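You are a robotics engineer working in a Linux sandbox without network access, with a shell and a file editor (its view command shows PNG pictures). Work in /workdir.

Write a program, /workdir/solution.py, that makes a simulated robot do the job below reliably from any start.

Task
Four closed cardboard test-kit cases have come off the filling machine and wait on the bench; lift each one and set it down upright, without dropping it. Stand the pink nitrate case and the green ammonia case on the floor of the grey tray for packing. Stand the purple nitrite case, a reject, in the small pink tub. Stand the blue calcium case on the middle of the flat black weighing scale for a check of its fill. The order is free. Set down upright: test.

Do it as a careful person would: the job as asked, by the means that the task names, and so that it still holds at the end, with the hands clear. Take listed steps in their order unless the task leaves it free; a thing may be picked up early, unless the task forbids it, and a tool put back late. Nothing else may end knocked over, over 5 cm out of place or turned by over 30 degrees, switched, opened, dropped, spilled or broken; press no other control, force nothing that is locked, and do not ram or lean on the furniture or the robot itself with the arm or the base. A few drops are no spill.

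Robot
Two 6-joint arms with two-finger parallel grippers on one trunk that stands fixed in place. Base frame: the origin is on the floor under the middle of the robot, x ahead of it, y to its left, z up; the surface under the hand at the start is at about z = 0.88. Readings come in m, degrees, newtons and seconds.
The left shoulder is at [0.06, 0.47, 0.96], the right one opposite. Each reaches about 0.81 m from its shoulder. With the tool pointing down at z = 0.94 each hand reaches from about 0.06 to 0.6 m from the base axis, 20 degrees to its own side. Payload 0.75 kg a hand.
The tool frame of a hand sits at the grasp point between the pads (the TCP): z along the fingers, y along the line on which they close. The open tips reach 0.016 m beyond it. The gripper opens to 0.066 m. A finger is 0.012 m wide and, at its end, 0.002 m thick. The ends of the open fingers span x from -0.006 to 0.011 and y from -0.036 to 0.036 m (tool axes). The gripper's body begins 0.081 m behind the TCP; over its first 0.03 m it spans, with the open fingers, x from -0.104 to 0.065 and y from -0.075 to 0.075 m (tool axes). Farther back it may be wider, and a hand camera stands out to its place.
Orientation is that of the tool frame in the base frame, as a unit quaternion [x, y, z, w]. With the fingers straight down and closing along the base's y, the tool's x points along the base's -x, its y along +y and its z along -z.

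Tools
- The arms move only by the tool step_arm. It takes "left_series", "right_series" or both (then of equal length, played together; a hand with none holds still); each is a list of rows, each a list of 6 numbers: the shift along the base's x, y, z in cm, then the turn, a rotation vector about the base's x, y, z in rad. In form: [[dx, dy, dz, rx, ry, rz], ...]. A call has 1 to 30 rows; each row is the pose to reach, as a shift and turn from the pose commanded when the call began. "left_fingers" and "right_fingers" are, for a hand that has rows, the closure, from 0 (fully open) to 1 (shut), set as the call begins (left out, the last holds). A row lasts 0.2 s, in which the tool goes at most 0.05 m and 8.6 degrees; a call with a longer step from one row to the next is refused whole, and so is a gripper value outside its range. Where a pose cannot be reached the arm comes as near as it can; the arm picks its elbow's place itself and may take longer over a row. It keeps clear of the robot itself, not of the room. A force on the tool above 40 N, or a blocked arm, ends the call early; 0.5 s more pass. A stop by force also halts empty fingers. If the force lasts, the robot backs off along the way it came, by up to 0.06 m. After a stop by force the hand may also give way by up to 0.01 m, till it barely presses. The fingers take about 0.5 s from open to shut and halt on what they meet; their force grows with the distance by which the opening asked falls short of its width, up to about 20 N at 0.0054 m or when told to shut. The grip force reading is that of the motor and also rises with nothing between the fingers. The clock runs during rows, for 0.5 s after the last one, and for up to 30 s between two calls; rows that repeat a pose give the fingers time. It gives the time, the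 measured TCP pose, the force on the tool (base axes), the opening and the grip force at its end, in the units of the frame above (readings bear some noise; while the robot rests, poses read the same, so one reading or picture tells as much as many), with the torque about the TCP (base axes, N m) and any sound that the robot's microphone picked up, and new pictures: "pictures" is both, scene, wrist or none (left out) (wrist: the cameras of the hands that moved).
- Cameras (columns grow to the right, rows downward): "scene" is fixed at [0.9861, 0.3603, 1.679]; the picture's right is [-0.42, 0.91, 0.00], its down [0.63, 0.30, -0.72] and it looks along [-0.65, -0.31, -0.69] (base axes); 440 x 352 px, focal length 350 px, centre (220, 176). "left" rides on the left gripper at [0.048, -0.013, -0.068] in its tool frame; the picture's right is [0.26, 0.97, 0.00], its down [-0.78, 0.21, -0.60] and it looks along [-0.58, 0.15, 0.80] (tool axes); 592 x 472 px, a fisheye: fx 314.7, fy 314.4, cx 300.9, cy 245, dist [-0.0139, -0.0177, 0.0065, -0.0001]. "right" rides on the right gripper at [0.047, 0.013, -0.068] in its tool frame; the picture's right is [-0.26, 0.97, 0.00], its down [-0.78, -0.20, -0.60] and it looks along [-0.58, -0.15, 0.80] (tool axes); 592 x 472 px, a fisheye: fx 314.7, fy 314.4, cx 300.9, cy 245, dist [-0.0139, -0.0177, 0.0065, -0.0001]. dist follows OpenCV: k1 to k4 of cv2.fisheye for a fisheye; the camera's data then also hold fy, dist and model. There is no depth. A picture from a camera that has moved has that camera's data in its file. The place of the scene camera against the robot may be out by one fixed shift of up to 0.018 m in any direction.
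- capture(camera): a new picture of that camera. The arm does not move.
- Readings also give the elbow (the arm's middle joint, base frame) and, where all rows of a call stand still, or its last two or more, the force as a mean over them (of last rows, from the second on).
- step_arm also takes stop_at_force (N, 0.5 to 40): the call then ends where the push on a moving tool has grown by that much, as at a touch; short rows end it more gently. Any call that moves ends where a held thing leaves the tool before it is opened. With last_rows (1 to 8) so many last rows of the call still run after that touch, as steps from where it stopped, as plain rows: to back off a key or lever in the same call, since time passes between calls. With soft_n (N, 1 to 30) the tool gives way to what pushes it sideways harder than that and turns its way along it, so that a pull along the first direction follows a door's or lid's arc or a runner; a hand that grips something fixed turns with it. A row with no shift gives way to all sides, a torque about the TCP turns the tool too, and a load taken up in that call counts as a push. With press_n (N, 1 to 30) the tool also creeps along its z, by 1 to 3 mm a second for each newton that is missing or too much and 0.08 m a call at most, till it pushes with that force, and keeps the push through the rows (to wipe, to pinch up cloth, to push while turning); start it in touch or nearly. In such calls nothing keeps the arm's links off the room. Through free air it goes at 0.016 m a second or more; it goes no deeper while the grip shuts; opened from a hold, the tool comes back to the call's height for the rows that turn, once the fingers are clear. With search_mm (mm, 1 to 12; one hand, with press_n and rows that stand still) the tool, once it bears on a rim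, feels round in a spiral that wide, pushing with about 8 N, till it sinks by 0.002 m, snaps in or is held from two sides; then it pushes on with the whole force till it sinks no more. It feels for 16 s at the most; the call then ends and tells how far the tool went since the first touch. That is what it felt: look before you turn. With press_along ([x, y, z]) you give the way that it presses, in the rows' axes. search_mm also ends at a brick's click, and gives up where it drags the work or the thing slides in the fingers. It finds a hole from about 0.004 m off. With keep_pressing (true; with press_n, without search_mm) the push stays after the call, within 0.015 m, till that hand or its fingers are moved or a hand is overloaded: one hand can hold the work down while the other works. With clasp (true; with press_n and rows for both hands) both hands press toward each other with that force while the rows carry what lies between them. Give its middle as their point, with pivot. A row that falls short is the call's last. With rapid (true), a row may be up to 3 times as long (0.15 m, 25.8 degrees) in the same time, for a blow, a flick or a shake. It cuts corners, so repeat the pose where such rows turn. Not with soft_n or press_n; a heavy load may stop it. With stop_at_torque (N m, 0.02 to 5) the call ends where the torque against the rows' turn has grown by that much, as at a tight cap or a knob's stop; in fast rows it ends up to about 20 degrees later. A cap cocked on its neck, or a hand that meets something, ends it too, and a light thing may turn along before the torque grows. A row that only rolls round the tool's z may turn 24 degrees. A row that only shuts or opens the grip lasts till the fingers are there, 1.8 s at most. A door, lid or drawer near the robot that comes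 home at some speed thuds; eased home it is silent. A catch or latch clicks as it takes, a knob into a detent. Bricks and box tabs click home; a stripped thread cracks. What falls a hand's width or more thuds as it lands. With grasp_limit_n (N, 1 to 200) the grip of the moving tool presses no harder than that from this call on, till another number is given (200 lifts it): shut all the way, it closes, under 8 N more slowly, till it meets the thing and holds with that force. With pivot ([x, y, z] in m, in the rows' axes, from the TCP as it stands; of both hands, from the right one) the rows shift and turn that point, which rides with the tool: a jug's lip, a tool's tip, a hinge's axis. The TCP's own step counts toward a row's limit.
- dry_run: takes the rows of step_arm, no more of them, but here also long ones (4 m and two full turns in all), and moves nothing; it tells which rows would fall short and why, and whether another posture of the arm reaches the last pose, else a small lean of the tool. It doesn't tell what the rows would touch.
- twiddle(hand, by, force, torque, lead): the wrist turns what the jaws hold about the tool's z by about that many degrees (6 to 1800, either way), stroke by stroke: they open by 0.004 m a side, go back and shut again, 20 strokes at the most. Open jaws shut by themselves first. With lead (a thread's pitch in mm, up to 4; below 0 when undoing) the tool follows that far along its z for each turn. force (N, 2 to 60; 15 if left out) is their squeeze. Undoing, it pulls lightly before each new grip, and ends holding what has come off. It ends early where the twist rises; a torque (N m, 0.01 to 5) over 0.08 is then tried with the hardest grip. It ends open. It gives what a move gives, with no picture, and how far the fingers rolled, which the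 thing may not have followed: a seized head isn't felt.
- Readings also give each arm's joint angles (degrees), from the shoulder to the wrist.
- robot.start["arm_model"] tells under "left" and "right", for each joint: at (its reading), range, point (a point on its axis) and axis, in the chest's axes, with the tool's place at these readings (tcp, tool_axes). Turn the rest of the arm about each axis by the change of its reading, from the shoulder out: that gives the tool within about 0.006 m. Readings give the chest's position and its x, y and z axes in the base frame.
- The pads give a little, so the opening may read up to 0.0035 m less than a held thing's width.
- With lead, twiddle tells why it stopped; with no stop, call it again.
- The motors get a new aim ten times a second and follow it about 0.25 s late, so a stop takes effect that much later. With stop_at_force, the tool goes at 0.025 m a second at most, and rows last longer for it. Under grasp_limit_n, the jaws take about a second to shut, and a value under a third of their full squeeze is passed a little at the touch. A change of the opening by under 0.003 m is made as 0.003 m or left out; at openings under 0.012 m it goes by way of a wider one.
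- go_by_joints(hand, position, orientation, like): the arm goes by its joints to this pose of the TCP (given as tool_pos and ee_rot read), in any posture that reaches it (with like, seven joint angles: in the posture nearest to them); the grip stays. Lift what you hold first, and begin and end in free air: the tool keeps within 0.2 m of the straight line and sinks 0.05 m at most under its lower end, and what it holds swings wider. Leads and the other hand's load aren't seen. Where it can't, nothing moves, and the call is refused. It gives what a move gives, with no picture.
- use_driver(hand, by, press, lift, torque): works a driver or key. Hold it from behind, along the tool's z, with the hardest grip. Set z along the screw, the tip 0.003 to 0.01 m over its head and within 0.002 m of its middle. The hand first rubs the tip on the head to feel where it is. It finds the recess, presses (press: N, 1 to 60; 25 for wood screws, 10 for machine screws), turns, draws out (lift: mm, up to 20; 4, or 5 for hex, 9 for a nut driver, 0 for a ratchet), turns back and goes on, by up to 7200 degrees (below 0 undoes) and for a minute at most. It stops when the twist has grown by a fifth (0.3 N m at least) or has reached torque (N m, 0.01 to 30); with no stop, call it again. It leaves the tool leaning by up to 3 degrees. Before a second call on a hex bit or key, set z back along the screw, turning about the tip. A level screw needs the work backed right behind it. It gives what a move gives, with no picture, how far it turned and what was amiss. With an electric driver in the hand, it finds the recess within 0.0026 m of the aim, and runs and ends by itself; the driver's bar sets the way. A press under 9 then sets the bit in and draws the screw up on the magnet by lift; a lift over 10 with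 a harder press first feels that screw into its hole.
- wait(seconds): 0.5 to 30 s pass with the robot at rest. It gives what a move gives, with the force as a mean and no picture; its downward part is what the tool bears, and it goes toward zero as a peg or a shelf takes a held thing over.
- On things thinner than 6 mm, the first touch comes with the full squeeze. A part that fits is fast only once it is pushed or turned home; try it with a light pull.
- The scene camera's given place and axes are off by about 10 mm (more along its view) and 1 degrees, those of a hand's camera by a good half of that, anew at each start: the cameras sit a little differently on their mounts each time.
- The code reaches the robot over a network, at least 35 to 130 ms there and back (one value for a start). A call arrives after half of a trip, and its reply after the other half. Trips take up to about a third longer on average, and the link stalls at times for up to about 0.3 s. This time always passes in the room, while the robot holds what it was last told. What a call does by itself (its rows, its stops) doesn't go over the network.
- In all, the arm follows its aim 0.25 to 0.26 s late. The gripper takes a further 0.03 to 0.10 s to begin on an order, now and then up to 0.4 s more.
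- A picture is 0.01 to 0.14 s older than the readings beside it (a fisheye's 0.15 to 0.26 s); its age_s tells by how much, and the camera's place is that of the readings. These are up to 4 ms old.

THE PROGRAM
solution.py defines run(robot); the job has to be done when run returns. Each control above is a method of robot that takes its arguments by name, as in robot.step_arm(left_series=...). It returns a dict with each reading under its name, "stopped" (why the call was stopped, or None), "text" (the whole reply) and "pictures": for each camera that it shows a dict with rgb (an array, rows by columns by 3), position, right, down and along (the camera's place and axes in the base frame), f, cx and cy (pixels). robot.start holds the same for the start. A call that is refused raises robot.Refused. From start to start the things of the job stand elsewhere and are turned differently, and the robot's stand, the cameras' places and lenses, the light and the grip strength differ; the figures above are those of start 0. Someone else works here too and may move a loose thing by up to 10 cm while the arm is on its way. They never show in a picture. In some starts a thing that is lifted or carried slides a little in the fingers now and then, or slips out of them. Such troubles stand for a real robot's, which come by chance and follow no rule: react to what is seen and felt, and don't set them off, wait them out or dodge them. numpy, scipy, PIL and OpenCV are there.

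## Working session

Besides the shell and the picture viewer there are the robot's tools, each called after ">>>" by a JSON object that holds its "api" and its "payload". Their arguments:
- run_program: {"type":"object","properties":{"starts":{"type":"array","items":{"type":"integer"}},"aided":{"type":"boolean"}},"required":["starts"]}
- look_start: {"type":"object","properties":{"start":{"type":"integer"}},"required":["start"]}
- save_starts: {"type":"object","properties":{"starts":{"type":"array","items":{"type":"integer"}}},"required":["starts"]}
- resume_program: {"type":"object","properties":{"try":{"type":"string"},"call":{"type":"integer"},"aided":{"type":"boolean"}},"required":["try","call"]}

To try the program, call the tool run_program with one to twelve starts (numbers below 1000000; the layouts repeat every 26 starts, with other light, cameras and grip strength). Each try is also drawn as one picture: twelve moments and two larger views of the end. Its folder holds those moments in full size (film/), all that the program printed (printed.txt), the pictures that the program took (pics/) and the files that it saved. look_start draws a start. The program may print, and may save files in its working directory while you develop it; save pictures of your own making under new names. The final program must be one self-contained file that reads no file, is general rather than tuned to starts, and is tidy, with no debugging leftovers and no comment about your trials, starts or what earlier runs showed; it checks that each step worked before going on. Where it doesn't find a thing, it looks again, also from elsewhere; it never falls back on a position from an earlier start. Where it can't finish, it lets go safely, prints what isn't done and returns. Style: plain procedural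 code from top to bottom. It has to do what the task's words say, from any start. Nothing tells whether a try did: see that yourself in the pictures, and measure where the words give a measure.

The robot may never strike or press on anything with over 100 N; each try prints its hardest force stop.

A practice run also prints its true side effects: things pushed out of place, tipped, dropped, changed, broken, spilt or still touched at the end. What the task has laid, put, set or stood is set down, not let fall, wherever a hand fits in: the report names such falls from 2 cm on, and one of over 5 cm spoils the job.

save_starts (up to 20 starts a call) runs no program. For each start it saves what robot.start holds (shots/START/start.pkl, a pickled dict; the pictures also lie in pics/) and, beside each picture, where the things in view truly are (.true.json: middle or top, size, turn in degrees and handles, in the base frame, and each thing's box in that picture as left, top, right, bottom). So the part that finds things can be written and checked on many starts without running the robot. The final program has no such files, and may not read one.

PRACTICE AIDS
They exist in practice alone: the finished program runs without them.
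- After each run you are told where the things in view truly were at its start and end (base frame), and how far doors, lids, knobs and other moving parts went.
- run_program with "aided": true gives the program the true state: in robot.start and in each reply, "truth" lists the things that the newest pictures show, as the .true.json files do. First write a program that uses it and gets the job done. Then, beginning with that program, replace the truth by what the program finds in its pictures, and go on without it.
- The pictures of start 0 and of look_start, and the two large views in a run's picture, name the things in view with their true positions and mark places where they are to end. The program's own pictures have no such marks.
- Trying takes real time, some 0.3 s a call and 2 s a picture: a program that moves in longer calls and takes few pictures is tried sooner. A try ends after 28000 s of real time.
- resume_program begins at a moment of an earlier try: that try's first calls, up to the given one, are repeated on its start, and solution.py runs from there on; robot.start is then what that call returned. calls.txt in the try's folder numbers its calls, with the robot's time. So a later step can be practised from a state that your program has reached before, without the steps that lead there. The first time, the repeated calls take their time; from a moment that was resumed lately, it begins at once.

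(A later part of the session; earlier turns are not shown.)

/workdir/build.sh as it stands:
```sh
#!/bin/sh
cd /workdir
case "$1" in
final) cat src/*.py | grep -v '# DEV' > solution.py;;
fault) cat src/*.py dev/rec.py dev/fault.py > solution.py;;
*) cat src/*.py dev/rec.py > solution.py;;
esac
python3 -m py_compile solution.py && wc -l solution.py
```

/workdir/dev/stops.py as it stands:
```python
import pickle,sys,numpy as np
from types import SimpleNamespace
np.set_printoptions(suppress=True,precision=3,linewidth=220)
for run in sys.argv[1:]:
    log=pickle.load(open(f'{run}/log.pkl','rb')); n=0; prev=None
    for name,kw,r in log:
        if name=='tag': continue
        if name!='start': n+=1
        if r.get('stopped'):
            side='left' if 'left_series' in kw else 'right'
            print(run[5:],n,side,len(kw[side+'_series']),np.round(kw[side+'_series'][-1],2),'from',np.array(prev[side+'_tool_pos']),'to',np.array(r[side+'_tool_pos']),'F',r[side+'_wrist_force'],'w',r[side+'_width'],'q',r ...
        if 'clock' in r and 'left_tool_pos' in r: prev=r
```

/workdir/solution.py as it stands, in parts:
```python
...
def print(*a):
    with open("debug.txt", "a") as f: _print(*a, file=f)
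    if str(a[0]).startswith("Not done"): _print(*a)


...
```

```bash
cd /workdir; grep -h "FAULT" runs/027_*/debug.txt | grep -v "kind None" | cut -c1-100 | awk '{print $2,$3}' | sort | uniq -c; python3 dev/stops.py runs/027_*; ./build.sh final; cp solution.py dev/final_028.py; grep -n "DEV\|note(\|open(\|pickle\|truth\|print(" solution.py; python3 -m pyflakes solution.py 2>/dev/null; awk 'length>125{print FILENAME": "FNR": "length}' solution.py; python3 - <<'EOF'
import ast,re
s=open('/workdir/solution.py').read(); t=ast.parse(s)
names=[n.name for n in t.body if isinstance(n,ast.FunctionDef)]+[x.id for n in t.body if isinstance(n,ast.Assign) for tt in n.targets for x in ast.walk(tt) if isinstance(x,ast.Name)]
print('unused',[n for n in names if len(re.findall(r'\b'+n+r'\b',s))<2])
EOF
cat src/10_see.py
```

```text
      1 drill [0.623
      1 drill [0.624
      1 drill [0.627
      2 kind case
      3 kind drill
      1 kind goal_carry
      3 kind goal_low
      8 kind slide
      3 kind slip_lift
      4 kind slip_low
      1 none for
      8 slide 
      7 slip at
      1 stale ammonia
      1 stale nitrite
      1 stale scale
      2 stale tray
027_start229 108 right 18 [-4.14 -5.    6.5   0.    0.    0.01] from [0.615 0.051 0.99 ] to [0.611 0.049 0.985] F [-28.9, -22.0, -2.2] w 0.066 q [55.1, 36.4] stopped in row 5 (
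027_start232 86 right 4 [-0.24 -0.11  1.63  0.02 -0.02  0.01] from [ 0.607 -0.018  1.021] to [ 0.607 -0.019  1.02 ] F [-22.9, -19.4, -9.0] w 0.0443 q [47.8, 35.3] stopped in row 2 (
1390 solution.py
1390:            print(f"Not done: the {name} case was not seen standing at its place, the {GOALS[name]}.")
unused ['run']
# ---------------------------------------------------------------- pictures

def to_pixels(picture, points):
    """Pixels of points that are given in the camera's own axes."""
    x, y, z = np.moveaxis(points, -1, 0)
    if "dist" in picture:
        radius = np.hypot(x, y) + 1e-12
        angle = np.arctan2(radius, z)
        scale = angle * np.polyval([*picture["dist"][::-1], 1], np.minimum(angle, 1.3) ** 2) / radius
    else:
        scale = 1 / np.maximum(z, 1e-3)
    return np.stack([picture["cx"] + picture["f"] * scale * x,
                     picture["cy"] + picture.get("fy", picture["f"]) * scale * y], -1)


def project(view, points):
    return to_pixels(view.picture, (points - view.pos) @ view.rot)


def sample(image, pixels):
    """Values of an image at pixels; zero outside it."""
    grid = pixels.reshape(-1, pixels.shape[-2], 2).astype(np.float32)
    values = cv2.remap(image, grid[..., 0], grid[..., 1], cv2.INTER_LINEAR)
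    return values.reshape(pixels.shape[:-1] + image.shape[2:])


def camera_axes(picture):
    u, _, v = np.linalg.svd(np.array([picture["right"], picture["down"], picture["along"]]).T)
    return u @ v


def white_balance(pictures, mount=None):
    """Gains that take out a camera's colour cast, from the wood: what is warm, bright and not overexposed on the bench."""
    points = np.dstack(np.meshgrid(np.linspace(0.25, 0.65, 60), np.linspace(*BENCH_Y, 160), BENCH))
    colours = []
    for picture in pictures:
        pixels = to_pixels(picture, (points - picture["position"]) @ camera_axes(picture))
        colours.append(sample(picture["rgb"], pixels)[sample(usable_pixels(picture, mount), pixels) > 0.99])
    colours = np.vstack([*colours, 128 * WOOD]) + 1.0
    warm = colours[(colours.max(1) < 250) & (colours[:, 2] < 0.8 * colours[:, 1])]
    bright = warm[warm[:, 1] >= np.percentile(warm[:, 1], 30)]
    return WOOD / np.median(bright / bright[:, 1:2], 0)


def colour_maps(rgb, usable, gains):
    """How much each pixel looks like each thing."""
    smooth = cv2.GaussianBlur(np.float32(np.minimum(rgb * gains, 255 * gains.min())), (0, 0), 0.8) + 6
    a, b = np.log(smooth[..., 0] / smooth[..., 1]), np.log(smooth[..., 2] / smooth[..., 1])
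    light = smooth.mean(2)
    wood = (usable > 0) & (light > 110) & (np.hypot(a - 0.13, b + 0.27) < 0.15)
    wood_light = np.median(light[wood]) if wood.sum() > 2000 else 160.0
    light = light / wood_light
    strength, hue = np.hypot(a, b), np.arctan2(b, a) / DEG
    maps = {name: ramp(strength, 0.75 * least, 1.25 * least) * ramp(np.abs(wrap(hue - middle, 360)), spread + 4, spread - 4)
            for name, (middle, spread, least) in COLOURS.items()}
    coloured = np.minimum(sum(maps.values()), 1)
    warmth = 0.43 * a - 0.9 * b
    overexposed_wood = (rgb[..., 0] > 250) & (rgb[..., 2] < np.minimum(0.92 * rgb[..., 1] / gains[2], 235))
    plain = ramp(warmth, 0.23, 0.15) * (1 - coloured) * ~overexposed_wood
    maps["wood"] = (1 - coloured - plain) * ramp(light, 0.2, 0.35)
    maps["white"] = plain * ramp(light, 1.0, 1.2)
    maps["tray"] = plain * ramp(light, 0.2, 0.35) - maps["white"] * 0.5
    maps["scale"] = (1 - coloured) * np.maximum(ramp(light, 0.5, 0.35), 0.3 * plain)
    maps["shade"] = np.sqrt(smooth / wood_light)
    return {name: image.astype(np.float32) for name, image in maps.items()}


def finger_points(width=OPEN_WIDTH):
    """Points along the outlines of both fingers, the outline's direction there, and the finger's side."""
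    points, ways, sides = [], [], []
    corners = FINGER_OUTLINE - [0, (OPEN_WIDTH - width) / 2, 0]
    for side in (-1, 1):
        for start, end, count in zip(corners, corners[1:], (14, 4, 14)):
            points.append(np.linspace(start, end, count + 2)[1:-1] * [1, side, 1])
            ways += [(end - start) * [1, side, 1] / length(end - start)] * count
            sides += [side] * count
    return np.vstack(points), np.array(ways), np.array(sides)


def fit_mount(pictures, mount):
    """Where the camera truly sits on the hand, from the open fingers in several of its pictures."""
    red = np.percentile([picture["rgb"][..., 0] for picture in pictures], 75, axis=0)
    red = cv2.GaussianBlur(red.astype(np.float32), (0, 0), 1.0)
    points, ways, sides = finger_points()

    def outline(shift, twist):
        rot = turn(twist) @ mount.rot
        pixels = to_pixels(pictures[0], (points - mount.pos - shift) @ rot)
        along = to_pixels(pictures[0], (points + 1e-4 * ways - mount.pos - shift) @ rot) - pixels
        return pixels, along[..., ::-1] * [-1, 1] * (sides / length(along))[..., None]

    shifts = combinations(np.arange(-15, 16, 1.5), np.arange(-12, 13, 1.5), np.arange(-18, 19, 3.0)) / 1000
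    pixels, normals = outline(shifts[:, None], np.zeros(3))
    contrast = np.clip(sample(red, pixels + 5 * normals) - sample(red, pixels - 5 * normals), -30, 70)
    error = np.r_[shifts[(contrast @ np.where(points[:, 2] > 0.015, 3, 1)).argmax()], 0, 0, 0]
    for reach in (10, 5, 3):
        pixels, normals = outline(error[:3], error[3:])
        strip = pixels[:, None] + np.arange(-reach, reach + 0.1, 0.25)[:, None] * normals[:, None]
        rise = sample(red, strip + normals[:, None]) - sample(red, strip - normals[:, None])
        target, weight = strip[np.arange(len(strip)), rise.argmax(1)], ramp(rise.max(1), 0, 15)
        error = least_squares(lambda e: np.r_[weight * ((outline(e[:3], e[3:])[0] - target) * normals).sum(1),
                                              e[:3] / 0.003, e[3:] / 0.005], error, loss="soft_l1", x_scale=1e-3).x
    return SimpleNamespace(pos=mount.pos + error[:3], rot=turn(error[3:]) @ mount.rot)


def usable_pixels(picture, mount=None, width=OPEN_WIDTH):
    """The part of a picture that shows the room: not the border, the lens's rim or the fingers."""
    rows, columns = picture["rgb"].shape[:2]
    usable = np.zeros((rows, columns), np.uint8)
    usable[2:-2, 2:-2] = 1
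    if mount is not None:
        v, u = np.indices(usable.shape)
        usable[np.hypot(u - picture["cx"], v - picture["cy"]) > 318] = 0
        corners = np.vstack([[0.04, 0.066, -0.056], [0.028, 0.060, -0.038], FINGER_OUTLINE,
                             [-0.034, 0.039, -0.055], [-0.03, 0.035, -0.085], [0.04, 0.07, -0.085]])
        corners = corners - [0, (OPEN_WIDTH - width) / 2, 0]
        outline = np.linspace(corners, np.roll(corners, -1, 0), 8, axis=1).reshape(-1, 3)
        for side in (-1, 1):
            pixels = to_pixels(picture, (outline * [1, side, 1] - mount.pos) @ mount.rot).astype(np.int32)
            cv2.fillPoly(usable, [pixels], 0)
            cv2.polylines(usable, [pixels], True, 0, 7)
    return usable.astype(np.float32)


def make_view(picture, usable, gains, lever=(0.0, 0.0, 0.0)):
    """A picture ready for measuring; lever is the point, in the camera's axes, about which its pose errs."""
    return SimpleNamespace(picture=picture, usable=usable, gains=gains, lever=np.array(lever),
                           maps=colour_maps(picture["rgb"], usable, gains))


def aim(view, pos, rot, doubt):
    """Set a view's expected pose; doubt is its uncertainty in metres and radians."""
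    view.pos, view.rot, view.doubt, view.expected = pos, rot, doubt, (pos + rot @ view.lever, rot)


def likeness(view, name):
    return view.maps[name] + 0.8 * view.maps["white"] if name in CASES else view.maps[name]


# ---------------------------------------------------------------- finding things

def silhouette(view, thing):
    """A mask of the pixels that a thing covers."""
    mask = np.zeros(view.usable.shape, np.uint8)
    pixels = project(view, edges_of(thing, view)[0])
    cv2.fillConvexPoly(mask, cv2.convexHull(np.clip(pixels, -2000, 2000).astype(np.int32)), 1)
    return mask


def evidence_for(view, name, distance):
    """Per pixel, how much it looks like the thing, and how much it speaks for (+) or against (-) it being there."""
    member = view.maps[name]
    if name in CASES:
        apart = cv2.distanceTransform(np.uint8(member < 0.7), cv2.DIST_L2, 3) * distance / view.picture["f"]
        member = member + 0.8 * view.maps["white"] * ramp(apart, 0.02, 0.012)
    return member * view.usable, (1.3 * member - 0.3 - 0.7 * view.maps["wood"]) * view.usable


def search(views, name, centre, span, z=None, screens=(), pitch=0.004):
    """The upright pose within span of centre whose silhouettes best cover the thing's colour and no more.

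    A box's silhouette is its top plus the sides that face the camera, so the evidence is laid out on
    level slices through the box, and box filters sum it for all places at once.
    """
    margin = max(0.016, 2 * pitch)
    a, b, height, _, taper = SHAPES[name]
    half = np.array([a - taper, b - taper]) / 2
    foot = make_thing(name, 0, 0, 0, z).pos[2]
    count = int((span + length(half) + 2 * margin) / pitch)
    ticks = np.arange(-count, count + 1) * pitch
    grid = np.stack(np.meshgrid(ticks, ticks, indexing="ij"), -1)
    layers = []
    for view in views:
        distance = length(view.pos - [*centre, foot + height / 2])
        member, evidence = evidence_for(view, name, distance)
        image = np.dstack([evidence + member, -member])
        for screen in screens:
            image[silhouette(view, screen) > 0] = 0
        image = cv2.GaussianBlur(image, (0, 0), 0.4 * pitch * view.picture["f"] / distance)
        slices = []
        for level in foot + height * np.array([1.0, 0.9, 0.7, 0.5, 0.3, 0.1]):
            points = np.dstack([grid + centre, np.full(grid.shape[:2], level)])
            weight = distance / np.maximum(length(points - view.pos), 0.05) ** 3
            slices.append(sample(image, project(view, points)) * weight[..., None])
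        top, walls = slices[0] * max(view.pos[2] - foot - height, 0) * pitch, np.mean(slices[1:], 0) * height
        layers.append((view, np.float32(np.dstack([top, walls]))))
    best, found = -np.inf, None
    for yaw in np.arange(0, 180, 1500 * pitch) * DEG:
        axes = about_z(yaw)[:2, :2]
        places = grid @ axes.T
        lookup = np.float32(places[..., ::-1] / pitch + count)
        score = np.zeros(grid.shape[:2], np.float32)
        for view, layer in layers:
            layer = cv2.split(sample(layer, lookup))
            eye = np.float32((view.pos[:2] - centre) @ axes - grid)
            for top, walls, grow in ((layer[0], layer[2], 0.0), (layer[1], layer[3], margin)):
                steps = np.round((half + grow) / pitch - 0.5).astype(int)
                score += cv2.boxFilter(top, -1, tuple(2 * steps[::-1] + 1), normalize=False)
                for axis, size in enumerate(((2 * steps[1] + 1, 1), (1, 2 * steps[0] + 1))):
                    line = cv2.boxFilter(walls, -1, size, normalize=False)
                    for side in (-1, 1):
                        facing = np.maximum(side * eye[..., axis] - float(half[axis] + grow), 0)
                        score += facing * np.roll(line, -side * steps[axis], axis)
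        x, y = np.moveaxis(places + centre, -1, 0)
        nearest = BENCH_X[0] + half[1] * (2.0 if name == "scale" else 0.5)
        on_bench = (x > nearest) & (x < BENCH_X[1]) & (y > BENCH_Y[0]) & (y < BENCH_Y[1])
        score[~on_bench | (length(grid) > span)] = -np.inf
        peak = np.unravel_index(score.argmax(), score.shape)
        if found is None or score[peak] > best:
            best, found = score[peak], make_thing(name, x[peak], y[peak], yaw, foot)
    return found


def edges_of(thing, view):
    """Points on the edges that the camera sees, their direction, and whether the thing's colour ends at each.

    That is so on the silhouette, except down the tray's sides, which take on the colour of the wood.
    """
    height, taper = thing.shape[2], thing.shape[4]
    top, foot = rim_of(thing.shape), rim_of(thing.shape, taper)
    top, foot = np.c_[top, np.full(len(top), height)], np.c_[foot, np.zeros(len(foot))]
    next_top, next_foot = np.roll(top, -1, 0), np.roll(foot, -1, 0)
    eye = (view.pos - thing.pos) @ thing.rot
    seen = (np.cross(next_foot - foot, top - foot) * (eye - foot)).sum(1) > 0
    top_seen, distinct = eye[2] > height or not seen.any(), thing.name != "tray"
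    lines = []
    for i, (face, before) in enumerate(zip(seen, np.roll(seen, 1))):
        if face:
            lines += [(foot[i], next_foot[i], distinct), (next_top[i], top[i], not top_seen)]
        elif top_seen:
            lines.append((top[i], next_top[i], True))
        if face != before:
            lines.append((top[i], foot[i], distinct) if face else (foot[i], top[i], distinct))
        elif face and thing.name in CASES:
            lines.append((foot[i], top[i], False))
    points, ways, outer = [], [], []
    for start, end, on_silhouette in lines:
        spacing = max(0.003, 7 * length((start + end) / 2 - eye) / view.picture["f"])
        count = max(1, round(length(end - start) / spacing))
        points.append(start + (end - start) * (np.arange(count)[:, None] + 0.5) / count)
        ways += [(end - start) / length(end - start)] * count
        outer += [on_silhouette] * count
    return np.vstack(points) @ thing.rot.T + thing.pos, np.array(ways) @ thing.rot.T, np.array(outer)


def hidden(view, points, others):
    """Which points lie behind other things, or behind the wall of a container that they are in."""
    way = view.pos - points
    sight = points[:, None] + way[:, None] * np.minimum(np.linspace(0.004, 0.3, 28) / length(way)[:, None], 1)[..., None]
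    covered = np.zeros(len(points), bool)
    for other in others:
        side, level = beside(other, sight)
        covered |= (np.diff(side < 0.002, axis=1) & (level[:, :-1] < other.shape[2]) & (level[:, 1:] > 0)).any(1)
    return covered


def find_edges(view, thing, others, reach):
    """Look across each expected edge, up to reach pixels, for where it shows in the picture."""
    points, ways, outer = edges_of(thing, view)
    pixels = project(view, points)
    along = project(view, points + 1e-4 * ways) - pixels
    normals = np.c_[-along[:, 1], along[:, 0]] / (length(along)[:, None] + 1e-12)
    keep = sample(view.usable, pixels[:, None] + normals[:, None] * np.array([-4, 0, 4])[:, None]).min(1) > 0.9
    keep &= ~hidden(view, points, others) & (outer | (reach <= 4 and thing.name != "scale"))
    if not keep.any():
        return None
    points, pixels, normals, outer = points[keep], pixels[keep], normals[keep], outer[keep]
    offsets = np.arange(-reach - 4, reach + 4.1, 0.5)
    strip = pixels[:, None] + offsets[:, None] * normals[:, None]
    member, shade, usable = (sample(image, strip) for image in (likeness(view, thing.name), view.maps["shade"], view.usable))
    total = np.cumsum(member, 1)
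    leaving = (2 * total[:, 8:-8] - total[:, :-16] - total[:, 16:]) / 8
    step = length(shade[:, 10:-6] - shade[:, 6:-10])
    quality = np.where(outer[:, None], np.maximum(leaving, -0.3), 0) + np.minimum(step, 0.6) * (2.0 if reach <= 4 else 0.7)
    quality *= (usable[:, :-16] > 0.9) & (usable[:, 16:] > 0.9)
    offsets = offsets[8:-8]
    pick = (quality * (1 - 0.3 * (offsets / reach) ** 2)).argmax(1)
    weight = ramp(quality[np.arange(len(pick)), pick], 0.08, 0.5)
    return SimpleNamespace(local=(points - thing.pos) @ thing.rot, target=pixels + offsets[pick, None] * normals,
                           normals=normals, weight=weight, offset=offsets[pick], outer=outer)


def register(view, things, motions, screens=(), gap=8):
    """Move a camera by whichever motion (a shift and a turn) best puts the things' colours inside their outlines."""
    pivot = view.pos + view.rot @ view.lever
    turns = turn(motions[:, 3:])
    score = np.zeros(len(motions))
    for thing in things:
        points, ways, outer = edges_of(thing, view)
        keep = outer & ~hidden(view, points, [t for t in (*things, *screens) if t is not thing])
        if keep.any():
            pixels, further = (project(view, (at[keep] - pivot - motions[:, None, :3]) @ turns + pivot)
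                               for at in (points, points + 1e-4 * ways))
            normals = (further - pixels)[..., ::-1] * [-1, 1] / (length(further - pixels)[..., None] + 1e-12)
            image = cv2.GaussianBlur(np.dstack([likeness(view, thing.name), view.usable]), (0, 0), gap / 3)
            inside, outside = sample(image, pixels - gap * normals), sample(image, pixels + gap * normals)
            score += ((inside[..., 0] - outside[..., 0]) * inside[..., 1] * outside[..., 1]).sum(1)
    best = score.argmax()
    view.rot = turns[best] @ view.rot
    view.pos = pivot + motions[best, :3] - view.rot @ view.lever


def refine(views, things, loose, reaches, screens=()):
    """Shift the cameras, and the loose things, till the things' edges lie on those in the pictures.

    loose gives, by a thing's name, how far it may shift and turn (six numbers).
    """
    items = [*views, *things]
    doubts = 1e-6 + np.array([np.repeat(v.doubt, 6 // len(v.doubt)) for v in views]
                             + [loose.get(t.name, [0] * 6) for t in things])
    priors = [v.expected for v in views] + [(t.pos, t.rot) for t in things]
    levers = [v.lever for v in views] + [np.zeros(3)] * len(things)
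    for reach in reaches:
        found = []
        for i, view in enumerate(views):
            for j, thing in enumerate(things, len(views)):
                others = [t for t in (*things, *screens) if t is not thing]
                edges = find_edges(view, thing, others, reach if "dist" in view.picture else max(3, reach // 3))
                if edges:
                    found.append((i, j, edges))
        for tolerance in (0.5 * reach, 0.3 * reach, 0.2 * reach + 0.3):
            pivots = [item.pos + item.rot @ lever for item, lever in zip(items, levers)]
            drift = np.array([[*(pivot - pos), *turn_of(item.rot @ rot.T)]
                              for item, pivot, (pos, rot) in zip(items, pivots, priors)])
            matrix, vector = np.diag(doubts.ravel() ** -2), -(drift / doubts ** 2).ravel()
            for i, j, edges in found:
                view, thing = items[i], items[j]
                points = edges.local @ thing.rot.T + thing.pos
                pixels = project(view, points)
                miss = ((edges.target - pixels) * edges.normals).sum(1)
                slope = ((project(view, points + 1e-5 * np.eye(3)[:, None]) - pixels) * edges.normals).sum(2).T / 1e-5
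                rows = np.c_[-slope, -np.cross(points - pivots[i], slope), slope, np.cross(points - thing.pos, slope)]
                weight = edges.weight / (1 + (miss / tolerance) ** 2) ** 2 / (1.5 + 0.35 * reach) ** 2
                index = np.r_[6 * i:6 * i + 6, 6 * j:6 * j + 6]
                matrix[np.ix_(index, index)] += rows.T @ (rows * weight[:, None])
                vector[index] += rows.T @ (miss * weight)
            for item, pivot, lever, change in zip(items, pivots, levers, np.linalg.solve(matrix, vector).reshape(-1, 6)):
                item.rot = turn(change[3:]) @ item.rot
                item.pos = pivot + change[:3] - item.rot @ lever


def agreement(view, thing, others=()):
    """The share of a thing's visible edge points that show where they should, and how many there are."""
    edges = find_edges(view, thing, [t for t in others if t.name != thing.name], 4)
    if not edges:
        return 0.0, 0
    return float(np.mean(edges.weight * (np.abs(edges.offset) <= 2))), len(edges.weight)
```

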